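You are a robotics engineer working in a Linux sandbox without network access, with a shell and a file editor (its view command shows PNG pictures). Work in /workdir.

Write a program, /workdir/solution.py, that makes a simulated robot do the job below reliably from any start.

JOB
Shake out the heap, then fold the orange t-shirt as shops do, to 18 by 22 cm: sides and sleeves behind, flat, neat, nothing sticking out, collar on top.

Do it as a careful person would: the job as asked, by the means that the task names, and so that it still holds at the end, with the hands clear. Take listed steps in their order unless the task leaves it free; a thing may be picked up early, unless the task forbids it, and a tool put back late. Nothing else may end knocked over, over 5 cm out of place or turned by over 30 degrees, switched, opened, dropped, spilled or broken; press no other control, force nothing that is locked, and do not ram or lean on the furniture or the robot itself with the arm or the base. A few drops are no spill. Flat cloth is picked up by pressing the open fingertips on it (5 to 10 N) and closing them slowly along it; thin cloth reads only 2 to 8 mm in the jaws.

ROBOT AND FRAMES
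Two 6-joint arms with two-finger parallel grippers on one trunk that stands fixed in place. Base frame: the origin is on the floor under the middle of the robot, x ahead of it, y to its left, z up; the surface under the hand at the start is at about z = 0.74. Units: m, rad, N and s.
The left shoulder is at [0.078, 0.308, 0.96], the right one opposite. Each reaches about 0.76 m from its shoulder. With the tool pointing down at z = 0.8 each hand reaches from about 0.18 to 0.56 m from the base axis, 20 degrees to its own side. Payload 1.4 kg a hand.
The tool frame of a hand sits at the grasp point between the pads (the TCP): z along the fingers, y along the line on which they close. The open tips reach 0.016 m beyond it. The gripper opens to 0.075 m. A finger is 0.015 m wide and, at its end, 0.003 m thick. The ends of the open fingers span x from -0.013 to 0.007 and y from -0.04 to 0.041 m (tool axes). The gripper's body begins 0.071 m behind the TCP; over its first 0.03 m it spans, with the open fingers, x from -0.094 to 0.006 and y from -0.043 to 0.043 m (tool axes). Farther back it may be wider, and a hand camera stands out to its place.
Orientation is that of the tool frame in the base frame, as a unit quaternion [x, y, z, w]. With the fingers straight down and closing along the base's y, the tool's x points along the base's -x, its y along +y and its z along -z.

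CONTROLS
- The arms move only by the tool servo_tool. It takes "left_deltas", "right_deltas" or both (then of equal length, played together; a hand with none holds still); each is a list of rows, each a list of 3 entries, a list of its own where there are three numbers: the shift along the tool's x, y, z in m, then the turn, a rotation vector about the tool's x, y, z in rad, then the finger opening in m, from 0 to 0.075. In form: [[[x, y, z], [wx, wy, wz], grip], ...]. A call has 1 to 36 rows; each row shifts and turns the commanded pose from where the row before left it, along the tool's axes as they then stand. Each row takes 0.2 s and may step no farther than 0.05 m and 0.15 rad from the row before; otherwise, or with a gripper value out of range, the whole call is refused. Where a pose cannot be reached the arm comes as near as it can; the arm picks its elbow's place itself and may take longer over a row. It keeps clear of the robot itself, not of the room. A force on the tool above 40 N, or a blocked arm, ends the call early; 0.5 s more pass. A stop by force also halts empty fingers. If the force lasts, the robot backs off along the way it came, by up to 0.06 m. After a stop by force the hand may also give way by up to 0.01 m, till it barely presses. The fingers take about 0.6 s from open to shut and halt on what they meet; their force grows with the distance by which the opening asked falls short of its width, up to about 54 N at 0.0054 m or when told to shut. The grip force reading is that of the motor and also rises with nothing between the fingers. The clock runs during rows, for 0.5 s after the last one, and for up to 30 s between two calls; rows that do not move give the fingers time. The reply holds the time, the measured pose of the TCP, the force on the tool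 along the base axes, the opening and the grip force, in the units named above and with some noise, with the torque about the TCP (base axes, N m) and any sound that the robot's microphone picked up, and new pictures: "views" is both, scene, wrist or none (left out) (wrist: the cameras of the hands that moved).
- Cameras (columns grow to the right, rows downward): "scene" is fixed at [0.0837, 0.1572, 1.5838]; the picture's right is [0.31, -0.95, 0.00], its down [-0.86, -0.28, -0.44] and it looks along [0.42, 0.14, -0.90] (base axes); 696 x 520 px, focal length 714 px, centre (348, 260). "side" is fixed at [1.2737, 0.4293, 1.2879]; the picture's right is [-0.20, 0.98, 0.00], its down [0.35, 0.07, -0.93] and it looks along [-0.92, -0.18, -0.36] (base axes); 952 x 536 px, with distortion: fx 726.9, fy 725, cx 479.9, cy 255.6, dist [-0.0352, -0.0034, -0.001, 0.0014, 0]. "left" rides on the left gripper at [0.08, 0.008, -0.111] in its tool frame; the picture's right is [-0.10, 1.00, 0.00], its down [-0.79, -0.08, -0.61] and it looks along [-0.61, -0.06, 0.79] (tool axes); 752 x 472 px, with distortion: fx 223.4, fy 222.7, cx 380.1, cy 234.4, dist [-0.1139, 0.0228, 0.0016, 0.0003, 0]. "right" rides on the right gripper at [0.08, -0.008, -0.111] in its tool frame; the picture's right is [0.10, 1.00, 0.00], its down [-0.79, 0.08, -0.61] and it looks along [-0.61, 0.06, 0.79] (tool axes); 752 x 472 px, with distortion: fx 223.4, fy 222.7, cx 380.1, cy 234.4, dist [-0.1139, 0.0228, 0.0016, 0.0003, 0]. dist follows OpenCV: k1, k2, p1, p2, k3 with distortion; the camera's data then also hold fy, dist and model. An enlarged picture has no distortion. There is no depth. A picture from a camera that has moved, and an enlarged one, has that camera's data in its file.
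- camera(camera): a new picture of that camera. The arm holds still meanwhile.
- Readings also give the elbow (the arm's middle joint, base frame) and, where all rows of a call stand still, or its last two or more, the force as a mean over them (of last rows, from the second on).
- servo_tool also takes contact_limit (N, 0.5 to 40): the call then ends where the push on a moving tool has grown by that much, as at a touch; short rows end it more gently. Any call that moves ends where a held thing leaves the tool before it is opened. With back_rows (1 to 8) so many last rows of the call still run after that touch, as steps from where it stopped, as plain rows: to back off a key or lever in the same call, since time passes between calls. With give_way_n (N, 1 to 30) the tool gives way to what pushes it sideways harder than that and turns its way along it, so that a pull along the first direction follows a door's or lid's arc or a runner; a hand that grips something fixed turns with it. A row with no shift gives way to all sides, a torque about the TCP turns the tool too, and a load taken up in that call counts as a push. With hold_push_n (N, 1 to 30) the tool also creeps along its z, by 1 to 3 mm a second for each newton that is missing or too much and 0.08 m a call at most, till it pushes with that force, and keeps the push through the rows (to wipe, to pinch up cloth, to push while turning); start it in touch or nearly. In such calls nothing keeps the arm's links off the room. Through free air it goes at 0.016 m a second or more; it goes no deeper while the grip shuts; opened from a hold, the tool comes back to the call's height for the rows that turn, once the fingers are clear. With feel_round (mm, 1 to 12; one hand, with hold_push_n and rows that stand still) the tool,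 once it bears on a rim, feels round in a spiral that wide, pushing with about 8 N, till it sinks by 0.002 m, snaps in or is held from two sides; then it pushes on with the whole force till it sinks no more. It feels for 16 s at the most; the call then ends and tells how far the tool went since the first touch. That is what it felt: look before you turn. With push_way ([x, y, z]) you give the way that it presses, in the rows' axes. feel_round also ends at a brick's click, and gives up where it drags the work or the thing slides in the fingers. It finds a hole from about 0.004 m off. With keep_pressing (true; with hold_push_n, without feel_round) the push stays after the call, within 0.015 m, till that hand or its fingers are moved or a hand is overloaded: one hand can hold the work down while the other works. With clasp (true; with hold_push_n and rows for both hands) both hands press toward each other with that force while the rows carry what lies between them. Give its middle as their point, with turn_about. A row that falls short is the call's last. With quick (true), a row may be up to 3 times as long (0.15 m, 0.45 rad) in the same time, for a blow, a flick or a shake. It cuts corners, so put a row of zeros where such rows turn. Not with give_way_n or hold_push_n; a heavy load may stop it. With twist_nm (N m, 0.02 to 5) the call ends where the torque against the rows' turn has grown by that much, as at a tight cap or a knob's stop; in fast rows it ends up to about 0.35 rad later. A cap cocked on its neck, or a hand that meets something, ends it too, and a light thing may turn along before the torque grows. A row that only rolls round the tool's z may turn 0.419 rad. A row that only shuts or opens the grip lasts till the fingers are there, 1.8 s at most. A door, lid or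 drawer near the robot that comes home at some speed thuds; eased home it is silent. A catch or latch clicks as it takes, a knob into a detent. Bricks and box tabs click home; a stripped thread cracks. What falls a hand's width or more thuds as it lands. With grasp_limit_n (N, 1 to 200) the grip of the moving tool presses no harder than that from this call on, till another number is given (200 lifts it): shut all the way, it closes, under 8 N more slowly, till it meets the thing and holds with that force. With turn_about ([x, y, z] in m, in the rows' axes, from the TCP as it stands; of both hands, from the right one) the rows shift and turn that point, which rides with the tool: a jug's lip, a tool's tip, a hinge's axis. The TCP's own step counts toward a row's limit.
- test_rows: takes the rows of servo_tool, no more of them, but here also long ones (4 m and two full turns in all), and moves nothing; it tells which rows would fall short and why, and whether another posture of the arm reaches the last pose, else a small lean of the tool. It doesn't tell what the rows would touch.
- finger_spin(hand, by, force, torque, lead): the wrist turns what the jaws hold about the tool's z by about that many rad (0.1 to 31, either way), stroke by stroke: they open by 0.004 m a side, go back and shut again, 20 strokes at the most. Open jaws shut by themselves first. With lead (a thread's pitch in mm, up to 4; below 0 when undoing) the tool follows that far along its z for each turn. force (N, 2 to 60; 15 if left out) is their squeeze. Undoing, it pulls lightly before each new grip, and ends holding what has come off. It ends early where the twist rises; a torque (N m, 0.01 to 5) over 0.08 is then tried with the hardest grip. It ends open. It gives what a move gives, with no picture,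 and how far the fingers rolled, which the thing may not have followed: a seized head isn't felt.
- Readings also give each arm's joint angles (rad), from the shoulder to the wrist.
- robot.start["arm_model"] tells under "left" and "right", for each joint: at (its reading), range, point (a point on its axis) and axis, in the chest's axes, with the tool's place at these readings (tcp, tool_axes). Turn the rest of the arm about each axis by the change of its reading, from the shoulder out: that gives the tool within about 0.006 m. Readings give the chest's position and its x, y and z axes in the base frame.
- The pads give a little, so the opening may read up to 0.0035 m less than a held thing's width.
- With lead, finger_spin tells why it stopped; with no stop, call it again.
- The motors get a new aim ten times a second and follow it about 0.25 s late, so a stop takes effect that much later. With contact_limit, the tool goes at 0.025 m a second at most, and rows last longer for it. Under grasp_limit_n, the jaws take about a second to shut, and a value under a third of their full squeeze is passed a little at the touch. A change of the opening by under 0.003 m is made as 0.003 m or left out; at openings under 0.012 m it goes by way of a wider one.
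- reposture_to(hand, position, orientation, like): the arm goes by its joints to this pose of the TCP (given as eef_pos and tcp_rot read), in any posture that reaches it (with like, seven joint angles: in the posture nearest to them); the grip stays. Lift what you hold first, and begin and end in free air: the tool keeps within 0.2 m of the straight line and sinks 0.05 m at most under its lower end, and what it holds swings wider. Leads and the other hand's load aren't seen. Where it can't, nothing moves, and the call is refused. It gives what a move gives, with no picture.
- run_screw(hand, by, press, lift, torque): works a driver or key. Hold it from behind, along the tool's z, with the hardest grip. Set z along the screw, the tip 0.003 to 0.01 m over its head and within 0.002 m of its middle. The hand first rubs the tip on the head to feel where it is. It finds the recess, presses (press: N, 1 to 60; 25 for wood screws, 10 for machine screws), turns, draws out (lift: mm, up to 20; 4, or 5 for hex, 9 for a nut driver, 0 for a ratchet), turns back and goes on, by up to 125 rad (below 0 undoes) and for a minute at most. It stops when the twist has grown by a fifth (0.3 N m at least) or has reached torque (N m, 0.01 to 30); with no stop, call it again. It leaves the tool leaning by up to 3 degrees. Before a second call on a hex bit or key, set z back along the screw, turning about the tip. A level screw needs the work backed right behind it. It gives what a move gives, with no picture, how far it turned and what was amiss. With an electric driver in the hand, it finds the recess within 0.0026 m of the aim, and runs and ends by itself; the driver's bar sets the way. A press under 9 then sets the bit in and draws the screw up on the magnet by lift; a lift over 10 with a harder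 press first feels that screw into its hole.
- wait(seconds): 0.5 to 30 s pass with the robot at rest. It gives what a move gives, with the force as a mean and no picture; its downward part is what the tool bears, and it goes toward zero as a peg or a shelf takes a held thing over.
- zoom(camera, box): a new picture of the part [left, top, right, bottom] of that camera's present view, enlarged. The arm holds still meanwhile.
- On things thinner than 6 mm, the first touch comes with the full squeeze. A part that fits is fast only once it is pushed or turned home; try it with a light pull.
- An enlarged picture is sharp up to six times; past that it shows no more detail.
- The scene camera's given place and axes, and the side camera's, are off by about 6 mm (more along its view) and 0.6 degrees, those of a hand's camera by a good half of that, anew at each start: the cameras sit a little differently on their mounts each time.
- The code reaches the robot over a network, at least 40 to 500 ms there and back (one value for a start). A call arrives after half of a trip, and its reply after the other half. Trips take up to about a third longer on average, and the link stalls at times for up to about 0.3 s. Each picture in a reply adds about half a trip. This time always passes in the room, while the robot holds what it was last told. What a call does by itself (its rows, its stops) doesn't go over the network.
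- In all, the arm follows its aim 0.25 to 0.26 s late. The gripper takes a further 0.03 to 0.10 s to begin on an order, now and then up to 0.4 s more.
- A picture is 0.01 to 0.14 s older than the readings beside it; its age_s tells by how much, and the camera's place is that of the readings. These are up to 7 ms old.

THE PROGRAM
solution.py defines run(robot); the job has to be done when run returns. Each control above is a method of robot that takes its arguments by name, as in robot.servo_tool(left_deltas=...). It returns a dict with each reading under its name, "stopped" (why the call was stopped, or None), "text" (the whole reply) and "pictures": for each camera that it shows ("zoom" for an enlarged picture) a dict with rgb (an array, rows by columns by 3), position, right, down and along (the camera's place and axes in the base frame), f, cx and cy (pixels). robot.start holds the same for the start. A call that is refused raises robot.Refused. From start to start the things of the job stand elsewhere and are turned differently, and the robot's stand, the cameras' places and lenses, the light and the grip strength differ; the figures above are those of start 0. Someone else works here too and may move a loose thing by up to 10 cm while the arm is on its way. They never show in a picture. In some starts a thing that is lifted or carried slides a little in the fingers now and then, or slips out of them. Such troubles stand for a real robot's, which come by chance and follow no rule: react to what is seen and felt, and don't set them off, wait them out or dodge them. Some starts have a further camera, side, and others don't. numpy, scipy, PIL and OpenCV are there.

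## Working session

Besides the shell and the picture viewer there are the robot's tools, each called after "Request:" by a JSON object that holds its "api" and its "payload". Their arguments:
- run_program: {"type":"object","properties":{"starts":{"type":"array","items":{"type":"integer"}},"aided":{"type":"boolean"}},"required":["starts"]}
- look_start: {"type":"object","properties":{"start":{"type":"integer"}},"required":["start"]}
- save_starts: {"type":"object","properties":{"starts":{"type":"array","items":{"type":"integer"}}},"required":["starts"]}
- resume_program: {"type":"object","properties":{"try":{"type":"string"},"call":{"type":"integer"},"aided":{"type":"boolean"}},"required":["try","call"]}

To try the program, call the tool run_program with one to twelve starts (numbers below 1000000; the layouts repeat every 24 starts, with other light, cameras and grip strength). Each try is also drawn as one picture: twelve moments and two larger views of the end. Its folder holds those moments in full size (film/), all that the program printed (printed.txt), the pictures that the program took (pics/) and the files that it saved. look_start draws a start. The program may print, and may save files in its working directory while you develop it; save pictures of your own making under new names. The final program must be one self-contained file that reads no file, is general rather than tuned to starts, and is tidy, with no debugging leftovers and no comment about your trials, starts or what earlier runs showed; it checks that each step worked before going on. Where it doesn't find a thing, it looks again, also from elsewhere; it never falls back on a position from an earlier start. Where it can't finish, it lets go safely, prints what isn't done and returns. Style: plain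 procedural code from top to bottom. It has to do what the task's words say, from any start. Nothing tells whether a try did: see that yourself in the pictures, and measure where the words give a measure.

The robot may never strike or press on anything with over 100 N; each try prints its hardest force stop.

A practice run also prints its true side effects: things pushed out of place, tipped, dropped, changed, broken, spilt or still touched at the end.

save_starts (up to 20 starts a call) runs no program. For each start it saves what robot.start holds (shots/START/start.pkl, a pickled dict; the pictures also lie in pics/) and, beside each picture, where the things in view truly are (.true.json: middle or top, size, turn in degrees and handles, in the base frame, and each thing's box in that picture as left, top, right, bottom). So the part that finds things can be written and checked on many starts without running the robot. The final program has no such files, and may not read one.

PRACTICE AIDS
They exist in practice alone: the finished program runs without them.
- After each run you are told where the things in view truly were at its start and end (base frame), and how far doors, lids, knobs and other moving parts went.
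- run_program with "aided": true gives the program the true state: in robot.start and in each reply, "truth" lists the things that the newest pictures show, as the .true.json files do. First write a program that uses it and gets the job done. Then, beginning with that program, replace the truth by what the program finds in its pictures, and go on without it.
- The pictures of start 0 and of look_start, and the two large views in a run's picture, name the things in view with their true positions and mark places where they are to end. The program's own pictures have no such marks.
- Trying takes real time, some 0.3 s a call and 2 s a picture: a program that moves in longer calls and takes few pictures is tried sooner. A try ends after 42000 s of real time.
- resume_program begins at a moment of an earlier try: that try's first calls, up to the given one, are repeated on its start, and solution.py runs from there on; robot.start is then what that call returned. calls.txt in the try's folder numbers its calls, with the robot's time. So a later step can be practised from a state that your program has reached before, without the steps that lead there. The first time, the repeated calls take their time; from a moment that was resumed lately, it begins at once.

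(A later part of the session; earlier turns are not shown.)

```bash
cd /workdir/dev; cat hands.py; cat devlog.py; cat mock.py
```

```text
# ---------------------------------------------------------------- handling cloth

HULL = np.array([[x, y, z] for x in (-0.094, -0.045, 0.006) for y in (-0.055, 0, 0.055) for z in (-0.075, -0.12)] +
                [[0.1, y, z] for y in (-0.025, 0.025) for z in (-0.1, -0.13)] + [[0, -0.04, -0.2], [0, 0.04, -0.2]])
BEAM = np.array([0.165, 0.47, 0.89])


def wrapped(angle):
    return (angle + np.pi) % (2 * np.pi) - np.pi


def cells(points):
    """The grid's indices of these points."""
    indices = np.clip(np.round((points[..., :2] - GRID_ORIGIN) / CELL), 0, np.array(GRID_SHAPE) - 1).astype(int)
    return indices[..., 0], indices[..., 1]


def headed(hand, position, heading, opening=None, tilt=0.0):
    """An aim with the fingers down and as near to this heading as the wrist turns."""
    radial = angle_of(np.asarray(position[:2]) - ARM_BASE[hand])
    heading = radial + np.clip(wrapped(heading - radial), -1.85, 1.85)
    return to(position, turn(at(direction(radial - np.pi / 2), 0) * tilt) @ facing(heading), opening)


def ways_to_stand(hand, spot, closing, heading):
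    """The best orientations in which the fingertips reach a spot on the table, clear of the robot's beam and of
    other things, closing as nearly as they can along a direction and near to the wished heading; with their costs."""
    changes, sides, tilts = np.meshgrid(np.arange(-1.5, 1.51, 0.125), (-1, 1), np.arange(-0.52, 0.62, 0.08))
    headings = angle_of(closing) + sides * np.pi / 2 + changes
    costs = (3 * abs(changes) + abs(tilts) + 0.4 * abs(wrapped(headings - heading))).ravel()
    orientations = Rotation.from_euler("ZY", np.c_[headings.ravel(), np.pi - tilts.ravel()]).as_matrix()
    positions = at(spot, TABLE) - FINGERTIP * orientations[:, :, 2]
    hulls = positions[:, None] + HULL @ orientations.transpose(0, 2, 1)
    touching = ~table["free"][cells(hulls)] & (hulls[..., 0] > 0.4) & (hulls[..., 2] < TABLE + 0.1)
    clear = ~np.any(touching | np.all(hulls < BEAM, 2), 1)
    ways = []
    for k in sorted(np.flatnonzero(clear), key=costs.__getitem__):
        wrist = wrist_angles(hand, positions[k], orientations[k])
        if abs(wrist[2]) < 1.9 and all(reach_margin(hand, positions[k] + UP * dz, *wrist) > 0 for dz in (-0.02, 0.03)):
            ways.append((costs[k], orientations[k], hulls[k]))
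            if len(ways) == 60:
                break
    return ways


def stances_for(wishes):
    """An orientation for each hand's wish (spot, closing, heading), so that the hands keep clear of each other."""
    ways = [ways_to_stand(hand, *wishes[hand]) if hand in wishes else
            [(0, aim[hand][1], aim[hand][0] + HULL @ aim[hand][1].T)] for hand in HANDS]
    for left, right in sorted(product(*ways), key=lambda both: both[0][0] + both[1][0]):
        if cdist(left[2], right[2]).min() > 0.05:
            return {hand: way[1] for hand, way in zip(HANDS, (left, right)) if hand in wishes}
    raise Setback("the hands can't reach the cloth")


def tips_at(hand, spot, height, orientation, opening=None):
    """The aim that truly brings the fingertips this high over a spot."""
    position = at(spot, TABLE + height) - FINGERTIP * orientation[:, 2] - shift[hand]
    return to(position, turn(-wrist_axes(hand, position, orientation) @ droop[hand]) @ orientation, opening)


def pressed_at(hand, spot, orientation):
    """The aim that presses the fingertips on a spot; the arm is softer the farther it reaches."""
    return tips_at(hand, spot, -0.007 - 0.045 * np.sum((spot - ARM_BASE[hand]) ** 2), orientation)


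def above(hand, height):
    return to(aim[hand][0] + UP * height)


def hover(robot, spots, stances, opening):
    """Brings the hands just over their spots and gives what each one's camera sees from there."""
    shift.update({hand: np.zeros(3) for hand in spots})
    ways = [{hand: tips_at(hand, spots[hand], height, stances[hand], opening) for hand in spots}
            for height in (0.125, 0.055)]
    views = {view["camera"]: view for view in views_of(move(robot, *ways, views="wrist"))}
    for hand in spots:
        shift[hand] = views[hand]["error"][3:] + (measured(hand)[0] - aim[hand][0]) * [0.5, 0.5, 0]
    return views


def farthest(mask, way, near=None, within=0.0):
    """The point of a mask that lies farthest in a direction, of those near a point if one is given."""
    points = GRID[mask]
    if near is not None:
        points = points[np.linalg.norm(points - near, axis=1) < within]
    if len(points) < 30:
        raise Setback("no cloth is where it was expected")
    return points[np.argpartition(points @ way, -5)[-5:]].mean(0)


def tip_of(mask, way, near=None, within=0.0):
    """The outline's farthest corner in a direction, and the way that it points."""
    for _ in range(2):
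        tip = farthest(mask, way, near, within)
        points = GRID[mask]
        outward = unit(tip - points[np.linalg.norm(points - tip, axis=1) < 0.045].mean(0))
        way, near, within = unit(way + outward), tip, 0.05
    return tip, outward


def grip(corner, outward, heading, inward=None, aside=0.0, search=0.05):
    """Where to pinch: at a corner that points outward, looked for again from near, and closing along inward."""
    return {"corner": corner, "outward": outward, "heading": heading, "aside": aside, "search": search,
            "inward": -outward if inward is None else inward}


def check_hold(hands):
    for hand in hands:
        if reading[hand + "_width"] < 0.0006:
            raise Setback("the %s hand holds no cloth" % hand)


def pinch(robot, grips, bite=0.036, overhang=-0.004):
    """Pinches up the cloth's edge, the outer finger overhanging it; gives the points under the inner fingers."""
    held, grips = {}, dict(grips)
    for attempt in range(3):
        gap = bite + overhang
        spots = {hand: g["corner"] + g["aside"] + g["inward"] * (bite - gap / 2) for hand, g in grips.items()}
        stances = stances_for({hand: (spots[hand], g["inward"], g["heading"]) for hand, g in grips.items()})
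        views = hover(robot, spots, stances, gap)
        moves = []
        for hand, g in grips.items():
            if g["search"]:
                moved = farthest(shirt_mask([views[hand]]), g["outward"], g["corner"], g["search"]) - g["corner"]
                note('  pinch', hand, g['corner'], 'moved', moved * 1000, 'agreed', views[hand]['agreed'], 'shift', shift[hand] * 1000)
                g["corner"], spots[hand] = g["corner"] + moved, spots[hand] + moved
                moves.append(np.linalg.norm(moved))
        if max(moves, default=0) > 0.015:
            stances = stances_for({hand: (spots[hand], g["inward"], g["heading"]) for hand, g in grips.items()})
        for hand, g in grips.items():
            closing = stances[hand][:2, 1]
            held[hand] = spots[hand] + np.sign(closing @ g["inward"]) * closing * gap / 2, stances[hand]
        snap(list(views.values()), None, [p for h in grips for p in (grips[h]['corner'], held[h][0])], '.pinch')
        move(robot, {hand: tips_at(hand, spots[hand], 0.018, stances[hand]) for hand in grips},
             {hand: pressed_at(hand, spots[hand], stances[hand]) for hand in grips}, step=0.03, lag=0.05)
        pressed = {h: ((measured(h)[0] - aim[h][0]) * 1000, reading[h + '_ft_force'][2]) for h in grips}
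        move(robot, {hand: to(opening=0.0) for hand in grips}, lag=0.05)
        for h in grips: note('  closed', h, 'bite', bite, overhang, 'head', round(np.degrees(angle_of(stances[h][:2, 1])) - 90), 'tilt', round(np.arccos(-stances[h][2, 2]), 2), 'off', round(np.degrees(np.arccos(min(1, abs(stances[h][:2, 1] @ grips[h]['inward']))))), 'lag', *pressed[h], 'w', reading[h + '_width'], reading[h + '_finger_force'])
        grips = {hand: g for hand, g in grips.items() if reading[hand + "_width"] < 0.0006}
        if not grips:
            return held
        move(robot, {hand: above(hand, 0.06) for hand in grips})
        bite, overhang = bite + 0.01, min(overhang, 0.0)
    raise Setback("the fingers catch no cloth")


def stroke(robot, paths, headings):
    """Presses the fingertips on the cloth and slides it along a path of spots for each hand."""
    stances = stances_for({hand: (max(path, key=lambda spot: np.linalg.norm(spot - ARM_BASE[hand])),
                                  direction(headings[hand] + np.pi / 2), headings[hand]) for hand, path in paths.items()})
    views = hover(robot, {hand: path[0] for hand, path in paths.items()}, stances, 0.014)
    snap(list(views.values()), None, [p for h in paths for p in (paths[h][0], paths[h][-1])], '.stroke')
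    ways = [{hand: pressed_at(hand, spot, stances[hand]) for hand, spot in zip(paths, spots)}
            for spots in zip(*paths.values())]
    move(robot, {hand: tips_at(hand, path[0], 0.018, stances[hand]) for hand, path in paths.items()},
         ways[0], *ways, step=0.028, lag=0.06)
    for h in paths: note('  stroked', h, np.array(paths[h]).ravel(), 'lag', (measured(h)[0] - aim[h][0]) * 1000, reading[h + '_ft_force'])


def shake(robot, hands):
    low, high = ({hand: above(hand, height) for hand in hands} for height in (-0.07, 0))
    move(robot, low, high, low, high, step=0.14, quick=True)
    check_hold(hands)


def let_go(robot, hands, rise=0.06):
    move(robot, {hand: to(opening=0.04) for hand in hands}, {hand: above(hand, rise) for hand in hands}, lag=0.06)


def span():
    return np.linalg.norm(measured("left")[0] - measured("right")[0])


def stretch(robot):
    """Draws the hands apart till the cloth between them is just taut, and gives their distance."""
    while True:
        apart = aim["left"][0] - aim["right"][0]
        check_hold(HANDS)
        note('  stretch', np.linalg.norm(apart), span())
        if np.linalg.norm(apart) - span() > 0.0105 or span() > 0.53:
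            return span()
        move(robot, {"left": to(aim["left"][0] + 0.014 * unit(apart)), "right": to(aim["right"][0] - 0.014 * unit(apart))})


def carry_over(robot, held, targets, landing=0.012, arch=0.3):
    """Carries pinched edges over in an arc."""
    ways = [{} for _ in range(5)]
    arrivals = stances_for({hand: (targets[hand], orientation[:2, 1], angle_of(orientation[:2, 1]) - np.pi / 2)
                            for hand, (_, orientation) in held.items()})
    for hand, (start, orientation) in held.items():
        arrival = arrivals[hand]
        height = 0.012 + arch * np.linalg.norm(targets[hand] - start)
        for way, angle in zip(ways, np.linspace(0.7, np.pi, len(ways))):
            spot = start + (targets[hand] - start) * (1 - np.cos(angle)) / 2
            way[hand] = tips_at(hand, spot, landing + height * np.sin(angle), orientation if angle < 1.5 else arrival)
    snap(views_of(move(robot, *ways, step=0.035, views="both")), None, list(targets.values()), '.over')
    note('  over', [(h, measured(h)[0], (measured(h)[0] - aim[h][0]) * 1000, reading[h + '_width']) for h in held])
    check_hold(held)
    onward = {hand: at(unit(targets[hand] - held[hand][0]), 0) for hand in held}
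    move(robot, {hand: to(opening=0.016) for hand in held},
         {hand: to(aim[hand][0] + 0.02 * onward[hand] + 0.004 * UP, None, 0.045) for hand in held},
         {hand: to(aim[hand][0] + 0.03 * onward[hand] + 0.05 * UP) for hand in held})


# ---- development only
import os, pickle, time
np.set_printoptions(precision=3, suppress=True, linewidth=200)
DEV = {'n': 0, 'stage': ''}
def note(*a):
    a = [round(float(x), 4) if isinstance(x, (float, np.floating)) else x for x in a]
    with open('log.txt', 'a') as f: print(f"[{DEV['n']} t{reading.get('t',0)}]", *a, file=f)
def stage(name):
    DEV['stage'] = name
    if 'mock' in DEV: DEV['mock'].stage(name)
def startno():
    return int(os.getcwd().split('start')[-1].split('_')[0])
def tryno():
    return int(os.getcwd().split('/')[-1].split('_')[0])
class Logged:
    def __init__(s, robot):
        s.robot = robot; s.start = robot.start; s.Refused = robot.Refused
        pickle.dump(robot.start, open('start.pkl', 'wb'))
    def __getattr__(s, name):
        def call(**kw):
            t = time.time(); r = getattr(s.robot, name)(**kw); DEV['n'] += 1
            lean = dict(r, pictures={c: {k: v for k, v in p.items() if k != 'rgb'} for c, p in r.get('pictures', {}).items()})
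            if 'truth' in r:
                lean['truth'] = [x for x in r['truth'] if 'shirt' in x['name']]
                if lean['truth']: DEV['truth'] = lean['truth'][0]
            with open('calls.pkl', 'ab') as f: pickle.dump((DEV['n'], name, kw, lean, time.time() - t), f)
            if r.get('stopped'): note('STOPPED', r['stopped'])
            if 'out of reach' in r.get('text', ''): note('SHORT', r['text'][r['text'].index('out of reach') - 11:][:220].split('\n')[0])
            return r
        return call
def snap(views, mask=None, marks=(), tag=''):
    lean = [dict(v, rgb=cv2.imencode('.jpg', v['rgb'], [1, 95])[1]) for v in views]
    with open('views.pkl', 'ab') as f:
        pickle.dump(dict(n=DEV['n'], tag=DEV['stage'] + tag, views=lean, mask=None if mask is None else np.packbits(mask), marks=np.array(marks), truth=DEV.get('truth'),
                         aim=dict(aim), hands={h: measured(h) for h in aim}, state=(dict(droop), dict(cast), dict(shift))), f)
def truth():
    t = DEV['truth']; return np.array(t['own_corners'] + [t['neck']])
import sys,os,pickle,shutil,numpy as np,cv2,time
from scipy.spatial.transform import Rotation as Rot
sys.path.insert(0,'/workdir/dev'); import lib0
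S=pickle.load(open('/workdir/shots/0/start.pkl','rb'))
rng=np.random.default_rng(0)
tex=cv2.GaussianBlur(rng.normal(size=(1500,1800)).astype(np.float32),(0,0),2.5); tex/=tex.std()
GROUND=np.clip(np.array([125,155,140])*(1+0.03*tex[...,None]),0,255).astype(np.uint8)
def gp(p): return np.round((np.array(p)[...,::-1]+[0.6,0.3])*1000).astype(np.int32)
XB,YB,YE=map(float,os.environ.get('BASIN','0.49,0.15,0.8').split(','))
cv2.fillPoly(GROUND,[gp([[XB,YB],[XB+.24,YB],[XB+.24,YB-.31],[XB,YB-.31]])],(240,240,240))
GROUND[:400]=60; GROUND[:,int((YE+0.6)*1000):]=60
half=np.array([[0.15,0],[0.15,0.275],[0.18,0.25],[0.24,0.322],[0.053,0.44],[0.0,0.425]])
OUT=np.vstack([half,half[-2::-1]*[-1,1]])
class Mock:
    class Refused(Exception): pass
    def __init__(s,G):
        s.G=G; s.pose={h:[np.array(S[h+'_eef_pos']),Rot.from_quat(S[h+'_tcp_rot']).as_matrix(),0.075] for h in ('left','right')}; s.t=0; s.rays={}; s.sides=0; s.poses=[]
        s.frame=None; s.stage('survey'); s.start=s.reply(['left','right','scene'])
    def show(s,poly): s.im=GROUND.copy(); cv2.fillPoly(s.im,[gp(poly)],(220,120,70))
    def stage(s,name):
        s.name=name
        if name=='survey': s.show([[.3,.3],[.45,.28],[.46,.42],[.3,.43]])
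        if name=='heap': s.show([[.33,.0],[.4,.2],[.33,.35],[.26,.2]])
        if name=='tail2': s.show([[.33,.24],[.4,.1],[.31,-.2],[.26,.1]])
        if name=='pair': s.show([[.26,.21],[.43,.21],[.43,-.09],[.26,-.09]])
        if name=='side': s.sides+=1
        if name=='toggle': s.show([[.22,.36],[.5,.42],[.43,.1],[.28,.1],[.3,.27]])
        if name=='lay':
            s.frame=s.G['lay_place'](); o=OUT.copy(); o[3:5,1]-=0.05
            if s.G['P'].get('flatten')=='relay': o[o[:,1]>0.2,0]=np.maximum(o[o[:,1]>0.2,0],-0.09); o[7:9]=[[-.09,.41],[-.09,.3]]
            s.show(s.G['placed'](s.frame,o))
        if name=='smooth': s.show(s.G['placed'](s.frame,OUT))
        s.later={'near':np.clip(OUT,[-.09,0],[.09 if s.G['P'].get('flatten')!='relay' else 1,1]),'farsleeve':np.where(OUT[:,1:]>0.2,np.minimum(OUT,[.09,1]),OUT),'farhem':np.minimum(OUT,[.09,1])}.get(name)
        if s.later is not None and s.G['P'].get('flatten')=='relay': s.later=np.maximum(s.later,[-.09,0])
        if name=='drag': s.later=np.clip(OUT,[-.09,0],[.09,1]); s.frame=s.G['frame_at']((0.34,-0.17),np.pi/2)
    def pic(s,c):
        d=dict(S['pictures'][c]); H,W=d['rgb'].shape[:2]; A=np.array([d[k] for k in ('right','down','along')]).T; C=np.array(d['position'])
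        if c!='scene':
            R0=Rot.from_quat(S[c+'_tcp_rot']).as_matrix(); T=s.pose[c][1]@R0.T; A=T@A; C=s.pose[c][0]+T@(C-S[c+'_eef_pos'])
        if c not in s.rays:
            uv=np.stack(np.meshgrid(np.arange(W),np.arange(H)),-1).reshape(-1,1,2)+0.5
            K=np.array([[d['f'],0,d['cx']],[0,d.get('fy',d['f']),d['cy']],[0,0,1]])
            xy=cv2.undistortPointsIter(uv,K,np.array(d.get('dist',np.zeros(5)),float),None,None,(1,30,0)).reshape(H,W,2); s.rays[c]=np.dstack([xy,np.ones((H,W))])
        v=s.rays[c]@A.T; k=(0.74-C[2])/np.minimum(v[...,2],-1e-3); g=C[:2]+v[...,:2]*k[...,None]
        d['rgb']=cv2.remap(s.im,((g[...,::-1]+[0.6,0.3])*1000).astype(np.float32),None,cv2.INTER_LINEAR)
        d['position']=C; d['right'],d['down'],d['along']=A.T; return d
    def reply(s,cams):
        if 'scene' in cams and getattr(s,'later',None) is not None: s.show(s.G['placed'](s.frame,s.later))
        r={'t':round(s.t,1),'stopped':None,'text':'','pictures':{c:s.pic(c) for c in cams}}
        for h,(p,R,g) in s.pose.items():
            r.update({h+'_eef_pos':list(p),h+'_tcp_rot':Rot.from_matrix(R).as_quat(),h+'_width':max(g,0.004),h+'_finger_force':50.,h+'_ft_force':[0,0,0]})
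        l,rr=np.array(r['left_eef_pos']),np.array(r['right_eef_pos']); d=l-rr; L=np.linalg.norm(d); taut={'side':0.31,'pair':0.47,'relay':0.39}.get(s.name,9)
        if L>taut and l[2]>1: r['left_eef_pos']=l-d/L*min(L-taut,0.02)
        c=np.zeros((5,3))
        if s.name=='pair': c[:4]=[[.26,.21,.74],[.26,-.09,.74],rr,l]
        if s.name=='side': c[[3,0] if s.sides==1 else [2,1]]=l,rr
        if s.name=='toggle': c[[2,1]]=[.22,.36,.74],[.28,.1,.74]
        r['truth']=[dict(name='shirt',own_corners=c[:4].tolist(),neck=c[4].tolist(),lies_open=0.9,top_z=0.75)]
        return r
    def servo_tool(s,views='none',quick=False,**kw):
        hands=[h for h in s.pose if h+'_deltas' in kw]; assert len({len(kw[h+'_deltas']) for h in hands})==1
        rows=kw[hands[0]+'_deltas']; assert 1<=len(rows)<=36
        for k in range(len(rows)):
            for h in hands:
                d,w,g=kw[h+'_deltas'][k]
                assert np.linalg.norm(d)<=0.05*(1+2*quick) and np.linalg.norm(w)<=0.15*(1+2*quick) and 0<=g<=0.075,(d,w,g)
                p,R,_=s.pose[h]; s.pose[h]=[p+R@d,R@Rot.from_rotvec(w).as_matrix(),g]
                m,q=lib0.ik(h,*s.pose[h][:2]); hull=s.pose[h][0]+s.G['HULL']@s.pose[h][1].T
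                if m<0: print('UNREACHABLE',s.name,round(s.t,1),h,s.pose[h][0],round(m,2),q)
                if np.all(hull<[0.15,0.45,0.87],1).any() or hull[:,2].min()<0.745: print('HULL',s.name,round(s.t,1),h,s.pose[h][0],hull[:,2].min())
            H=[s.pose[h][0]+np.vstack([s.G['HULL'],[0,0,0]])@s.pose[h][1].T for h in s.pose]; gap=np.linalg.norm(H[0][:,None]-H[1],axis=2).min()
            if gap<0.045: print('CLOSE',s.name,round(s.t,1),round(gap,3))
        s.poses.append((s.name,{h:list(p) for h,p in s.pose.items()}))
        s.t+=0.2*len(rows)+0.7
        return s.reply({'none':[],'wrist':hands,'both':hands+['scene'],'scene':['scene']}[views])
    def camera(s,camera): return {'pictures':{camera:s.pic(camera)}}
    def wait(s,seconds): s.t+=seconds; return s.reply([])
if __name__=='__main__':
  for n in sys.argv[1:]:
    d=f'/tmp/000_start{n}'; shutil.rmtree(d,ignore_errors=True); os.makedirs(d); os.chdir(d)
    G={}; exec(compile(open('/workdir/solution.py').read(),'/workdir/solution.py','exec'),G); m=Mock(G); G['DEV']['mock']=m; G['run'](m); print(n,'time',m.t); os.system('grep SETBACK log.txt')
    pickle.dump(m.poses,open('poses.pkl','wb'))
```

```bash
cd /workdir/dev; cat exp6.py; cat snaps.py; cat cl.py
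```

```text
# ---------------------------------------------------------------- the shirt
SHIRT = np.array([[-0.15, 0], [0.15, 0], [-0.24, 0.322], [0.24, 0.322], [-0.053, 0.44], [0.053, 0.44]])
OVERVIEW = {"left": headed("left", (0.3, 0.44, 1.15), 0.25, 0.0), "right": headed("right", (0.33, -0.08, 1.08), 2.0, 0.0)}
P = {}

def frame_at(origin, angle):
    return np.array(origin, float), np.array([direction(angle - np.pi / 2), direction(angle)])

def placed(frame, points):
    return frame[0] + np.asarray(points) @ frame[1]

def local(frame, points):
    return (points - frame[0]) @ frame[1].T

def look(robot, hands=HANDS, poses=OVERVIEW):
    rise = {h: to(at(aim[h][0], max(aim[h][0][2], 0.87))) for h in hands}
    views = views_of(move(robot, rise, {h: poses[h] for h in hands}, views='both'))
    mask = shirt_mask(views)
    snap(views, mask, truth(), '.look'); note(DEV['stage'], 'look', [int(v.get('agreed', 0)) for v in views], 'open', DEV['truth']['lies_open'], 'area', mask.sum() * CELL ** 2, 'top', DEV['truth']['top_z'], truth().ravel())
    return mask

def survey(robot):
    take_readings(robot.start)
    for hand in HANDS:
        aim[hand], droop[hand], shift[hand] = measured(hand) + (0.075,), np.zeros(3), np.zeros(3)
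    views = [new_view(hand, robot.start['pictures'][hand]) for hand in HANDS]
    pictures = move(robot, {'left': headed('left', (0.33, 0.45, 1.0), -1.0, 0.0), 'right': headed('right', (0.3, -0.12, 0.98), 0.7, 0.0)}, views='wrist')
    views += [new_view(c, p) for c, p in pictures.items()]
    views += [new_view(c, p) for c, p in move(robot, OVERVIEW, views='both').items()]
    chart_table(views); mask = shirt_mask(views)
    snap(views, mask); note('survey', [int(v['agreed']) for v in views], cast)
    pickle.dump(table, open('table.pkl', 'wb'))
    return mask

def take_heap(robot, mask):
    centre = GRID[mask].mean(0)
    park = headed('right', (0.28, -0.25, 1.0), 1.5)
    if mask.sum() * CELL ** 2 < 0.036 and np.linalg.norm(centre - ARM_BASE['left']) < 0.47:
        move(robot, {'left': headed('left', at(centre, 0.93), 0, 0.075), 'right': park}, {'left': to(at(centre, 0.8))})
        move(robot, {'left': to(opening=0.0)}); note('heap', centre, reading['left_width'])
    else: move(robot, {'right': park})
    if reading['left_width'] < 0.0006:
        move(robot, {'left': above('left', 0.03)})
        tip, outward = tip_of(mask, np.array([0, 1.0]))
        pinch(robot, {'left': grip(tip, outward, -0.5)}, 0.045)
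    move(robot, {'left': above('left', 0.2)}, {'left': headed('left', (0.33, 0.05, 1.27), -0.7)})
    shake(robot, ['left'])
    move(robot, {'left': to((0.33, -0.1, 1.22))}, {'left': headed('left', (0.33, 0.34, 0.79), -0.3)})
    let_go(robot, ['left'])

def take_ends(robot, mask):
    stage('tail1')
    tip, outward = tip_of(mask, np.array([0, -1.0]))
    pinch(robot, {'right': grip(tip, unit(outward + [0, -1]), 0.8)})
    move(robot, {'right': above('right', 0.2), 'left': headed('left', (0.33, 0.56, 1.1), -1.1)}, {'right': headed('right', (0.33, 0.14, 1.34), 1.0)})
    shake(robot, ['right'])
    stage('tail2')
    move(robot, {'right': to((0.32, 0.24, 1.29))}, {'right': headed('right', (0.31, -0.2, 0.86), 1.0)})
    mask = look(robot, ['left'], poses={'left': headed('left', (0.31, 0.30, 0.98), -1.57)})
    check_hold(['right'])
    points = GRID[mask]; far = points[np.argmax(np.linalg.norm(points - aim['right'][0][:2], axis=1))]
    way = unit(far - aim['right'][0][:2]); tip, outward = tip_of(mask, way)
    pinch(robot, {'left': grip(tip, unit(outward + way), -1.0)})

def pair(x, y, width, z, depth=0.0):
    return {'left': headed('left', (x, y + width / 2, z + depth), -1.3), 'right': headed('right', (x, y - width / 2, z), 1.3)}

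def held_names():
    T = truth(); out = []
    for h in HANDS:
        d = np.linalg.norm(T - measured(h)[0], axis=1); out.append(int(d.argmin()) if d.min() < 0.11 else -1); note('   holds', h, d)
    return out

def regrasp(robot, mask, wanted, width, y):
    grips = {}
    for hand, k in wanted.items():
        T = truth()[k, :2]
        tip, outward = tip_of(mask, unit(T - [0.42, y + 0.3 * (T[1] - y)]), T, 0.05)
        grips[hand] = grip(tip, outward, -0.9 if hand == 'left' else 0.9, search=0.07)
    let_go(robot, list(grips)); pinch(robot, grips, 0.032)

def to_side_hold(robot):
    side = False
    for _ in range(7):
        if side:
            stage('side')
            width = 0.27
            move(robot, {h: above(h, 0.13) for h in HANDS}, pair(0.4, 0.3, width, 1.22, 0.04))
            width = stretch(robot); shake(robot, HANDS)
            views = views_of(move(robot, pair(0.47, 0.33, width - 0.005, 1.22, 0.04), views='both')); snap(views, None, truth(), '.hang')
            l, r = held_names(); note('side', l, r, width)
            if (l, r) == (2, 1): return width
            if (l, r) == (3, 0):
                stage('toggle'); y = 0.27
                def at_depth(xl, zl, xr, zr):
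                    dy = np.sqrt(max(width ** 2 - (xl - xr) ** 2 - (zl - zr) ** 2, 0.01))
                    return {'left': headed('left', (xl, 0.1 + dy, zl), -1.0), 'right': headed('right', (xr, 0.1, zr), 1.3)}
                views = views_of(move(robot, at_depth(0.21, 1.24, 0.23, 1.22), at_depth(0.23, 1.17, 0.24, 1.15), at_depth(0.36, 1.04, 0.29, 1.02), at_depth(0.53, 0.87, 0.43, 0.87), views='both'))
                mask = shirt_mask(views); snap(views, mask, truth(), '.look'); note('toggle', truth().ravel())
                regrasp(robot, mask, {'left': 2, 'right': 1}, width, y); continue
        stage('pair'); y = 0.06
        width = min(span(), 0.44) if side or _ == 0 else max(span(), 0.4)
        move(robot, {h: above(h, 0.15) for h in HANDS}, pair(0.3, y, width, 1.2))
        width = stretch(robot); shake(robot, HANDS)
        views = views_of(move(robot, pair(0.22, y, width, 1.15), pair(0.23, y, width, 1.07), pair(0.43, y, width, 0.86), views='both'))
        mask = shirt_mask(views); T = truth(); l, r = held_names(); snap(views, mask, T, '.look'); note('pair', l, r, width, T.ravel())
        side = False
        if l in (2, 3) and r == 3 - l: side = True; continue
        if l in (2, 3) and r != l - 2: wanted, side = {'right': 3 - l}, True
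        elif r in (0, 1) and l != -1: wanted, side = {'left': 3 - r}, True
        elif r in (2, 3): wanted = {'left': 5 - r}
        elif l in (0, 1): wanted, side = {'right': 1 - l}, False
        else: raise Setback('unknown hold')
        if wanted == {'right': 1 - l}:
            let_go(robot, ['right']); raise Setback('neck hold')
        regrasp(robot, mask, wanted, width, y)
    raise Setback('no side hold')

def lay_place():
    """The frame in which the open shirt has most room and is best reached."""
    room = cv2.distanceTransform(table['free'].astype(np.uint8), cv2.DIST_L2, 3) - cv2.distanceTransform((~table['free']).astype(np.uint8), cv2.DIST_L2, 3)
    rim = np.array([[0.15, 0], [0.1, 0], [0.15, 0.06], [0.2, 0.13], [0.26, 0.2], [0.24, 0.32], [0.053, 0.44], [-0.053, 0.44], [-0.22, 0.32]])
    best = None
    for angle in np.radians(np.arange(74, 103, 2)):
        for x in np.arange(0.22, 0.3, 0.01):
            for y in np.arange(0.1, 0.3, 0.01):
                frame = frame_at(np.array([x, y]) + 0.15 * direction(angle - np.pi / 2), angle)
                hem, near, far = placed(frame, [[-0.135, 0.015], [-0.225, 0.32], [0.225, 0.32]])
                faults = np.r_[0.025 - CELL * room[cells(placed(frame, rim))], np.linalg.norm(hem - ARM_BASE['right']) - 0.585, 0.24 - hem[0],
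                               np.linalg.norm(far - ARM_BASE['left']) - 0.58, min(0.54 - near[1], 0.225 - near[0])]
                cost = np.sum(np.maximum(faults, 0)) + 0.05 * y + 0.1 * x
                if best is None or cost < best[0]: best = cost, frame, faults
    note('place', best[1][0], np.degrees(angle_of(best[1][1][1])), best[2])
    return best[1]

def lay(robot, frame, holds, lean, width, fling=False):
    way = direction(lean); deepest = way @ SHIRT[3]
    def over(line, travel=1.0, rise=0.0, tilt=0.0):
        spots = {}
        for hand, limit in (('right', 0.27), ('left', 0.45)):
            depth = max(line - way @ holds[hand], 0)
            spots[hand] = at(placed(frame, holds[hand] + way * min(depth, limit, travel)), TABLE + FINGERTIP + 0.008 + depth + rise)
        spots['right'][:2] = ARM_BASE['right'] + unit(spots['right'][:2] - ARM_BASE['right']) * min(np.linalg.norm(spots['right'][:2] - ARM_BASE['right']), 0.71)
        apart = spots['left'] - spots['right']; spots['left'] = spots['right'] + unit(apart) * min(np.linalg.norm(apart), width)
        spots['left'][2] = max(spots['left'][2], TABLE + FINGERTIP + 0.008)
        return {'left': headed('left', spots['left'], -0.6, tilt=tilt), 'right': headed('right', spots['right'], 1.4, tilt=tilt)}
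    last = min(way @ h for h in holds.values())
    if fling:
        move(robot, over(deepest, 0.0, 0.02, 0.7), over(deepest, 0.0, 0.02, 0.7))
        line = last + 0.29
        move(robot, over(deepest, 0.28, 0.02, 0.7), over(line, 0.28, 0, 0.7), over(line - 0.1, 0.28, 0, 0.6), step=0.11, quick=True, lag=0.06)
        first = line - 0.15
    else:
        move(robot, over(deepest, rise=0.03)); first = deepest - 0.03
    move(robot, *[over(line) for line in np.linspace(first, last, int((first - last) / 0.06) + 2)], step=0.045)
    check_hold(HANDS)

def corners_of(mask, axes):
    out, axis = axes
    hems = [farthest(mask, 0.8 * side * out - axis) for side in (-1, 1)]
    cuffs = [farthest(mask, side * out + 0.25 * axis) for side in (-1, 1)]
    across = unit(cuffs[1] - cuffs[0]); up = np.array([-across[1], across[0]])
    return np.array(hems + cuffs + [farthest(mask, up + 0.28 * side * across) for side in (-1, 1)])

def fitted(corners):
    a, b = SHIRT - SHIRT.mean(0), corners - corners.mean(0)
    angle = np.arctan2(np.sum(a[:, 0] * b[:, 1] - a[:, 1] * b[:, 0]), np.sum(a * b)) + np.pi / 2
    axes = frame_at((0, 0), angle)[1]
    frame = corners.mean(0) - SHIRT.mean(0) @ axes, axes
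    note('  fit', frame[0], round(np.degrees(angle)), local(frame, corners).ravel())
    return frame

def side_line(mask, frame, side, levels):
    points = local(frame, GRID[mask])
    return [placed(frame, (side * np.percentile(side * points[abs(points[:, 1] - v) < 0.02, 0], 98.5), v)) for v in levels]

PULLS = [({3: 0.35, 5: 0.65}, (-0.012, -0.018), (0, 1)), ({2: 0.35, 4: 0.65}, (0.012, -0.018), (0, 1)), ({1: 1}, (-0.022, 0.022), (0.6, -0.8)),
         ({0: 1}, (0.025, 0.025), (-0.6, -0.8)), ({3: 1}, (-0.035, -0.005), (1, 0))]

def smooth(robot, mask, frame):
    corners = corners_of(mask, frame[1]); a, b = side_line(mask, frame, -1, (0.06, 0.2))
    angle = (angle_of(b - a) + angle_of(frame[1][1])) / 2
    goal = frame_at(corners[0] + 0.15 * direction(angle - np.pi / 2), angle)
    for k in range(4):
        fitted(corners); gaps = placed(goal, SHIRT) - corners
        wants = [sum(w * gaps[i] for i, w in mix.items()) @ (np.array(out) @ goal[1]) for mix, _, out in PULLS]; note('  wants', np.array(wants))
        if max(wants) < 0.02: break
        stage('smooth')
        mix, inset, _ = PULLS[int(np.argmax(wants))]
        start = sum(w * corners[i] for i, w in mix.items()) + np.array(inset) @ goal[1]; gap = sum(w * gaps[i] for i, w in mix.items())
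        stroke(robot, {'left': [start, start + gap + 0.005 * unit(gap)]}, {'left': angle_of(start - ARM_BASE['left']) + (0.9 if 0 in mix else 0)})
        mask = look(robot, ['left']); corners = corners_of(mask, goal[1])
    return mask

def side_grip(corners, k, frame, heading):
    out, axis = frame[1]; side = out * np.sign(SHIRT[k, 0])
    return grip(corners[k], unit(side - axis) if k < 2 else unit(side + 0.15 * axis), heading, -side, axis * 0.014 * (k < 2), 0.04)

def mirrored(frame, point, line):
    u, v = local(frame, point)
    return placed(frame, (2 * line - u + 0.006 * np.sign(line), v))

def fold_side(robot, grips, frame, line):
    held = pinch(robot, grips, P['bite'], P['overhang'])
    carry_over(robot, held, {h: mirrored(frame, held[h][0], line) for h in held})

def profile(mask, frame):
    points = local(frame, GRID[mask]); ends = np.percentile(points[:, 1], [0.2, 99.8])
    rows = [np.percentile(points[abs(points[:, 1] - v) < 0.008, 0], [0.5, 99.5]) for v in np.linspace(ends[0] + 0.02, ends[1] - 0.05, 7)]
    note('  profile', ends, np.array(rows).T.ravel())

def strip_frame(mask, axes):
    points = GRID[mask]; frame = points.mean(0), axes; v = local(frame, points)[:, 1]
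    middles = [np.mean(side_line(mask, frame, -1, [level]) + side_line(mask, frame, 1, [level]), 0) for level in (v.min() + 0.08, v.max() - 0.08)]
    frame = frame_at(middles[0], angle_of(middles[1] - middles[0])); points = local(frame, points)
    ends = np.percentile(points[abs(points[:, 0]) < 0.07, 1], [0.5, 99.9])
    return (placed(frame, (0, ends[0])), frame[1]), ends[1] - ends[0]

def fold_up(robot, frame):
    mask = look(robot, ['left'] if P['flatten'] == 'relay' else HANDS)
    if P['flatten'] == 'relay':
        stage('relay'); out, axis = frame[1]
        corner = farthest(mask, unit(axis - 0.9 * out), placed(frame, (-0.08, 0.39)), 0.1)
        pinch(robot, {'left': grip(corner, unit(axis - 0.9 * out), 1.3, out, -0.016 * axis, 0.04)}, 0.03, 0.012)
        apart = unit(aim['left'][0] - aim['right'][0]) * span()
        move(robot, {h: above(h, 0.08) for h in HANDS}, {'right': headed('right', (0.4, 0.18, 1.13), 1.4), 'left': headed('left', (0.4 + 0.02, 0.18 + np.hypot(*apart[:2]) - 0.02, 1.09), 1.3)})
        width = stretch(robot); shake(robot, HANDS); note('width', width)
        frame = frame_at(frame[0] + [0.0, -0.03], angle_of(axis))
        lay_again(robot, frame, width)
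        let_go(robot, ['left'], 0.12)
        hold = placed(frame, (-0.125, 0.015)); R = stances_for({'right': (hold, out, 1.4)})['right']
        carry_over(robot, {'right': (hold, R)}, {'right': mirrored(frame, hold, -0.09)})
        stage('near'); mask = look(robot); profile(mask, frame)
        a, b = side_line(mask, frame, -1, (0.1, 0.36)); angle = angle_of(b - a)
        frame = frame_at(a + 0.09 * direction(angle - np.pi / 2) - 0.1 * direction(angle), angle)
    else:
        mask = smooth(robot, mask, frame); frame = fitted(corners_of(mask, frame[1]))
    stage('farsleeve'); corners = corners_of(mask, frame[1])
    fold_side(robot, {'left': side_grip(corners, 3, frame, 1.0)}, frame, 0.09)
    mask = look(robot, ['left']); profile(mask, frame)
    stage('farhem'); corners = corners_of(mask, frame[1])
    fold_side(robot, {'left': side_grip(corners, 1, frame, 1.4)}, frame, 0.09)
    mask = look(robot, ['left']); profile(mask, frame)
    if P['flatten'] != 'relay':
        stage('near'); corners = corners_of(mask, frame[1])
        fold_side(robot, {'left': side_grip(corners, 2, frame, 1.4), 'right': side_grip(corners, 0, frame, 1.4)}, frame, -0.09)
        mask = look(robot); profile(mask, frame)
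    frame, length = strip_frame(mask, frame[1]); out, axis = frame[1]; note('strip', frame[0], length)
    stage('half'); points = local(frame, GRID[mask]); top = np.percentile(points[abs(points[:, 0]) < 0.01, 1], 99.5)
    if P['half'] < 3: held = pinch(robot, {'left': grip(placed(frame, (0, top)), axis, 0, search=0)}, (0.032, 0.032, 0.055)[P['half']], 0.008)
    else:
        held = pinch(robot, {'left': grip(placed(frame, (0.022, top - 0.015)), out, 1.5, search=0)}, 0.044, 0.0)
        held = {'left': (placed(frame, (0, top - 0.015)), held['left'][1])}
    carry_over(robot, held, {h: placed(frame, local(frame, held[h][0]) * [1, -1] + [0, length]) for h in held}, 0.025, (0.33, 0.17, 0.25, 0.25)[P['half']])
    stage('end'); mask = look(robot)
    size = np.array(cv2.minAreaRect(np.argwhere(mask).astype(np.float32))[1]) * CELL; note('END', size, mask.sum() * CELL ** 2 / size.prod(), DEV['truth']['top_z'])

def lay_again(robot, frame, width):
    holds = {'right': np.array([-0.135, 0.015]), 'left': np.array([-0.085, 0.015 + width - 0.005])}; ways = []
    for line in np.linspace(0.26, -0.135, 8):
        way = {}
        for hand, limit in (('right', 0.26), ('left', 0.34)):
            depth = max(line - holds[hand][0], 0)
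            way[hand] = headed(hand, at(placed(frame, holds[hand] + [min(depth, limit), 0]), TABLE + FINGERTIP + 0.008 + depth), 1.35)
        ways.append(way)
    move(robot, ways[0]); move(robot, *ways[1:], step=0.045); check_hold(HANDS)

def run(robot):
    robot = Logged(robot); n = startno()
    P.update(flatten='relay' if n % 3 == 2 else 'stroke', lay=n % 3, half=n // 3 % 4,
             bite=(0.025, 0.032)[n % 2], overhang=(0.014, -0.003)[n % 2]); note(P)
    stage('survey'); mask = survey(robot); frame = lay_place()
    for attempt in range(3):
        try:
            stage('heap')
            if attempt == 0 or farthest(mask, np.array([0, -1.0]))[1] > 0.1 or attempt == 2: take_heap(robot, mask); mask = look(robot)
            take_ends(robot, mask); width = to_side_hold(robot)
            stage('lay'); holds = {'right': np.array([-0.135, 0.015]), 'left': np.array([-0.22, 0.32])}
            lay(robot, frame, holds, (0.0, 0.2, 0.2)[P['lay']], width, P['lay'] == 1)
            if P['flatten'] == 'relay':
                hold = placed(frame, holds['left']); R = aim['left'][1]
                carry_over(robot, {'left': (hold, R)}, {'left': mirrored(frame, hold, -0.075)})
            else: let_go(robot, HANDS)
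            break
        except Setback as e:
            note('SETBACK', e); stage('setback'); let_go(robot, HANDS); mask = look(robot)
    else: return
    try: fold_up(robot, frame)
    except Setback as e:
        note('SETBACK', e); stage('setback'); let_go(robot, HANDS); look(robot)
"""usage: snaps.py out cols scale runglob tagregex [box x0 x1 y0 y1]"""
import sys,glob,re,pickle,cv2,numpy as np,core
from cl import load
from vis import sheet
def records(run):
    R=load(run+'/views.pkl')
    for r in R: r['run']=run
    return R
def views(r): return [dict(v,rgb=cv2.imdecode(v['rgb'],1)) for v in r['views']]
def mask(r): return None if r['mask'] is None else np.unpackbits(r['mask'])[:400*660].reshape(400,660)>0
def draw(r,box=(0.1,0.76,-0.3,0.78),res=0.002,m=None,marks=None,text=''):
    X,Y=np.meshgrid(np.arange(box[1],box[0],-res),np.arange(box[3],box[2],-res),indexing='ij'); P=np.dstack([X,Y,X*0+0.744]); num=0; den=1e-9
    for v in views(r):
        im=cv2.remap(v['rgb'],core.project(v,P).astype(np.float32),None,cv2.INTER_LINEAR)
        t,l=core.tints_of(cv2.GaussianBlur(im,(0,0),0.7)); t=t-v['table_tint']; good=((abs(t[...,0])<0.15)&(abs(t[...,1])<0.3)|(t[...,1]>0.55))&(l>3.3)
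        h=v['position'][2]-0.74; px=(np.sum((P[...,:2]-v['position'][:2])**2,-1)+h*h)/h/v['f']
        w=(good+0.002*(im.sum(2)>0))*(0.002/px)**4*(0.5 if v['camera']=='scene' else 1); num=num+im*w[...,None]; den=den+w[...,None]
    im=np.ascontiguousarray((num/den).astype(np.uint8)); pix=lambda p:np.round(np.stack([box[3]-p[...,1],box[1]-p[...,0]],-1)/res).astype(np.int32)
    m=mask(r) if m is None else m
    if m is not None:
        for c in cv2.findContours(m.astype(np.uint8),cv2.RETR_LIST,cv2.CHAIN_APPROX_NONE)[0]: cv2.polylines(im,[pix(core.GRID[c[:,0,1],c[:,0,0]])],True,(255,255,255),1)
    for k,p in enumerate(r['marks'] if marks is None else marks): cv2.circle(im,tuple(map(int,pix(np.array(p[:2])))),3,[(0,0,255),(255,0,255),(0,255,255),(255,255,0),(0,0,0),(255,255,255)][k%6],-1)
    o=f" o{r['truth']['lies_open']} z{r['truth']['top_z']}" if r['truth'] else ''
    cv2.putText(im,f"{r['run'].split('start')[1]} {r['n']} {r['tag']}{o} {text}",(3,16),0,0.55,(255,255,0),2); return im
if __name__=='__main__':
    box=tuple(map(float,sys.argv[6:10])) or (0.1,0.76,-0.3,0.78); ims=[]
    for run in sorted(glob.glob(sys.argv[4] if sys.argv[4][0]=='/' else '/workdir/runs/'+sys.argv[4])):
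        ims+=[draw(r,box,0.002/float(sys.argv[3])) for r in records(run) if re.search(sys.argv[5],r['tag'])]
    sheet(ims,int(sys.argv[2]),sys.argv[1],1)
import sys,pickle,numpy as np
np.set_printoptions(precision=3,suppress=True,linewidth=200)
def load(f):
    out=[]
    with open(f,'rb') as h:
        while True:
            try: out.append(pickle.load(h))
            except EOFError: return out
if __name__=='__main__':
    C=load(f'/workdir/runs/{sys.argv[1]}/calls.pkl')
    for n,name,kw,r,dt in C:
        if int(sys.argv[2])<=n<=int(sys.argv[3]):
            print(n,name,{k:(len(v) if isinstance(v,list) else v) for k,v in kw.items()},'t',r.get('t'),'real',round(dt))
            if len(sys.argv)>4: print('   ',r['text'][:int(sys.argv[4])].replace('\n',' | '))
            for h in ('left','right'):
                if h+'_deltas' in kw: print('    ',h,np.array(r[h+'_eef_pos']),r[h+'_width'],r[h+'_finger_force'],r[h+'_ft_force'])
```

```bash
cd /workdir/dev; ls /workdir/runs | tail -30; cat /workdir/runs/010_start41/log.txt | cut -c1-220; python snaps.py a.png 5 0.7 '010_start41' '.'
```

```text
007_start20
007_start3
007_start6
007_start7
008_start24
008_start25
008_start26
008_start27
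008_start28
008_start29
008_start30
008_start31
008_start32
008_start33
008_start34
008_start35
009_start0
010_start36
010_start37
010_start38
010_start39
010_start40
010_start41
010_start42
010_start43
010_start44
010_start45
010_start46
010_start47
011_start0
[0 t0] {'flatten': 'relay', 'lay': 2, 'half': 1, 'bite': 0.032, 'overhang': -0.003}
[2 t5.6] survey [514, 400, 419, 530, 471, 495, 321] {'left': array([-0.331, -0.095], dtype=float32), 'right': array([-0.337, -0.086], dtype=float32), 'scene': array([-0.348, -0.056], dtype=float32)}
[2 t5.6] place [0.37  0.225] 92.0 [-0.082 -0.1   -0.14  -0.181 -0.128 -0.151 -0.108 -0.065 -0.006 -0.022  0.006  0.001  0.003]
[4 t13.1] heap [0.376 0.313] 0.0091
[9 t27.0] heap look [0, 96, 87] open 0.26 area 0.0384 top 0.824 [0.257 0.222 0.746 0.285 0.298 0.758 0.382 0.226 0.757 0.253 0.166 0.741 0.423 0.269 0.742]
[10 t31.1]   pinch right [0.246 0.158] moved [-6.4 -0.8] agreed 51.0 shift [-0.168  2.004 -8.118]
[11 t31.1] SHORT right hand out of reach, approached as far as the arm can: row 1 (row 1: the arm would meet the robot's body; short by 0.008 m and 0.017 rad)
[12 t33.9]   closed right bite 0.036 -0.004 head -187 tilt 0.2 off 0 lag [ 1.881 -0.1   46.142] 0.2 w 0.0 39.0
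[14 t37.0] SETBACK a hand fell short of its aim
[16 t41.3] setback look [0, 81, 88] open 0.26 area 0.0384 top 0.824 [0.257 0.222 0.746 0.285 0.298 0.758 0.382 0.226 0.757 0.253 0.166 0.741 0.423 0.269 0.742]
[19 t47.7]   pinch left [0.364 0.394] moved [22.4 -0.4] agreed 75.0 shift [ 2.993 -3.298 -1.777]
[21 t55.4]   closed left bite 0.045 -0.004 head -14 tilt 0.04 off 0 lag [-4.324 -0.288 20.875] 14.5 w 0.0068 16.5
[26 t69.4] heap look [0, 81, 90] open 0.32 area 0.0471 top 0.803 [0.313 0.127 0.782 0.318 0.205 0.775 0.426 0.155 0.768 0.255 0.086 0.741 0.333 0.152 0.746]
[27 t74.4]   pinch right [0.253 0.067] moved [0.4 0.4] agreed 87.0 shift [ 3.74  -4.033 -7.929]
[29 t82.1]   closed right bite 0.036 -0.004 head 3 tilt 0.12 off 0 lag [ 1.378  0.898 15.502] 6.0 w 0.003 5.4
[33 t95.6] tail2 look [0, 78] open 0.35 area 0.0526 top 0.848 [ 0.264  0.105  0.772  0.284  0.236  0.742  0.286  0.232  0.76   0.314 -0.19   0.837  0.359  0.002  0.768]
[34 t100.4]   pinch left [0.285 0.229] moved [-1.2  6.4] agreed 58.0 shift [ 5.112 -8.814 -2.745]
[36 t103.9]   closed left bite 0.036 -0.004 head 9 tilt 0.04 off 0 lag [ 4.544 -4.682 12.601] 10.9 w 0.003 51.1
[37 t108.0]   stretch 0.4235 0.4186
[38 t109.1]   stretch 0.4515 0.4481
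[39 t110.2]   stretch 0.4795 0.4713
[40 t111.2]   stretch 0.5075 0.4906
[42 t116.3]    holds left [0.454 0.245 0.005 0.47  0.253]
[42 t116.3]    holds right [0.246 0.459 0.477 0.02  0.26 ]
[42 t116.3] pair 2 3 0.4906 [ 0.227 -0.094  0.746  0.227  0.216  0.742  0.426  0.298  0.855  0.431 -0.171  0.839  0.448  0.064  0.767]
[44 t122.1]   pinch right [0.23  0.211] moved [-19.2   3.2] agreed 12.0 shift [ 2.949  0.678 -6.394]
[46 t130.8]   closed right bite 0.032 -0.004 head 90 tilt 0.28 off 36 lag [ 5.071  4.047 23.354] 7.8 w 0.0034 18.7
[47 t134.1]   stretch 0.2729 0.2709
[48 t135.2]   stretch 0.3009 0.2974
[49 t136.3]   stretch 0.3289 0.3225
[50 t137.4]   stretch 0.3569 0.3418
[52 t140.5]    holds left [0.492 0.301 0.007 0.456 0.239]
[52 t140.5]    holds right [0.289 0.032 0.334 0.471 0.404]
[52 t140.5] side 2 1 0.3418
[55 t151.8]   over [('left', array([0.41 , 0.548, 0.772]), array([-8.218, -8.027,  0.967]), 0.0023)]
[57 t156.7] lay look [0, 78] open 0.67 area 0.1031 top 0.777 [0.473 0.217 0.742 0.226 0.254 0.75  0.397 0.547 0.758 0.55  0.494 0.749 0.356 0.626 0.742]
[58 t160.7]   pinch left [0.3   0.634] moved [2.4 2. ] agreed 68.0 shift [ 4.086  2.217 -5.143]
[60 t168.5]   closed left bite 0.03 0.012 head -268 tilt 0.04 off 0 lag [ 2.256  3.054 13.544] 4.5 w 0.0038 7.5
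[61 t171.3]   stretch 0.3693 0.3664
[62 t172.4]   stretch 0.3973 0.393
[63 t173.5]   stretch 0.4253 0.4167
[64 t174.5]   stretch 0.4533 0.4348
[65 t176.2] width 0.4348
[69 t186.0]   over [('right', array([0.306, 0.202, 0.773]), array([-0.111,  0.992,  0.43 ]), 0.003)]
[71 t191.2] near look [0, 83, 76] open 0.74 area 0.1145 top 0.772 [0.524 0.23  0.742 0.276 0.206 0.754 0.392 0.502 0.752 0.547 0.578 0.748 0.288 0.616 0.742]
[71 t191.2]   profile [0.    0.435] [-0.087 -0.103 -0.115 -0.117 -0.121 -0.122 -0.124  0.155  0.155  0.147  0.137  0.129  0.188  0.195]
[72 t195.2]   pinch left [0.56  0.576] moved [-2.4 -1.6] agreed 63.0 shift [ 5.023 -3.537 -0.859]
[74 t203.0]   closed left bite 0.032 -0.003 head -265 tilt 0.6 off 0 lag [ 6.889  2.015 23.449] 6.3 w 0.003 22.6
[75 t206.8]   over [('left', array([0.311, 0.557, 0.773]), array([1.012, 2.022, 3.853]), 0.003)]
[77 t212.4] farsleeve look [0, 100] open 0.53 area 0.0815 top 0.771 [0.444 0.222 0.747 0.275 0.213 0.754 0.404 0.507 0.748 0.298 0.556 0.758 0.302 0.622 0.742]
[77 t212.4]   profile [-0.     0.431] [-0.082 -0.086 -0.093 -0.089 -0.087 -0.084 -0.081  0.112  0.109  0.106  0.104  0.1    0.1    0.1  ]
[78 t216.3]   pinch left [0.469 0.218] moved [-0.8  4.8] agreed 66.0 shift [ 8.449 -5.992 -0.64 ]
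[80 t219.9]   closed left bite 0.032 -0.003 head -265 tilt 0.04 off 0 lag [ 4.157  0.593 15.993] 6.7 w 0.0038 51.2
[81 t222.0]   over [('left', array([0.455, 0.242, 0.772]), array([-4.221, -2.2  ,  3.173]), 0.0038)]
[83 t227.7] farhem look [0, 103] open 0.54 area 0.0826 top 0.771 [0.452 0.222 0.752 0.278 0.21  0.754 0.406 0.505 0.748 0.298 0.541 0.759 0.303 0.62  0.742]
[83 t227.7]   profile [-0.003  0.43 ] [-0.079 -0.084 -0.09  -0.088 -0.085 -0.083 -0.08   0.116  0.114  0.112  0.11   0.105  0.102  0.099]
[83 t227.7] strip [0.378 0.202] 0.4344
[86 t234.2]   closed left bite 0.032 0.008 head 7 tilt 0.04 off 0 lag [ 2.499 -1.406 15.363] 6.9 w 0.0023 51.0
[87 t238.0]   over [('left', array([0.371, 0.246, 0.789]), array([-1.218,  0.114,  4.529]), 0.0023)]
[89 t242.9] end look [0, 92, 80] open 0.3 area 0.0453 top 0.788 [0.456 0.234 0.753 0.276 0.22  0.753 0.419 0.373 0.762 0.338 0.399 0.758 0.346 0.236 0.747]
[89 t242.9] END [0.217 0.228] 0.916 0.788
```

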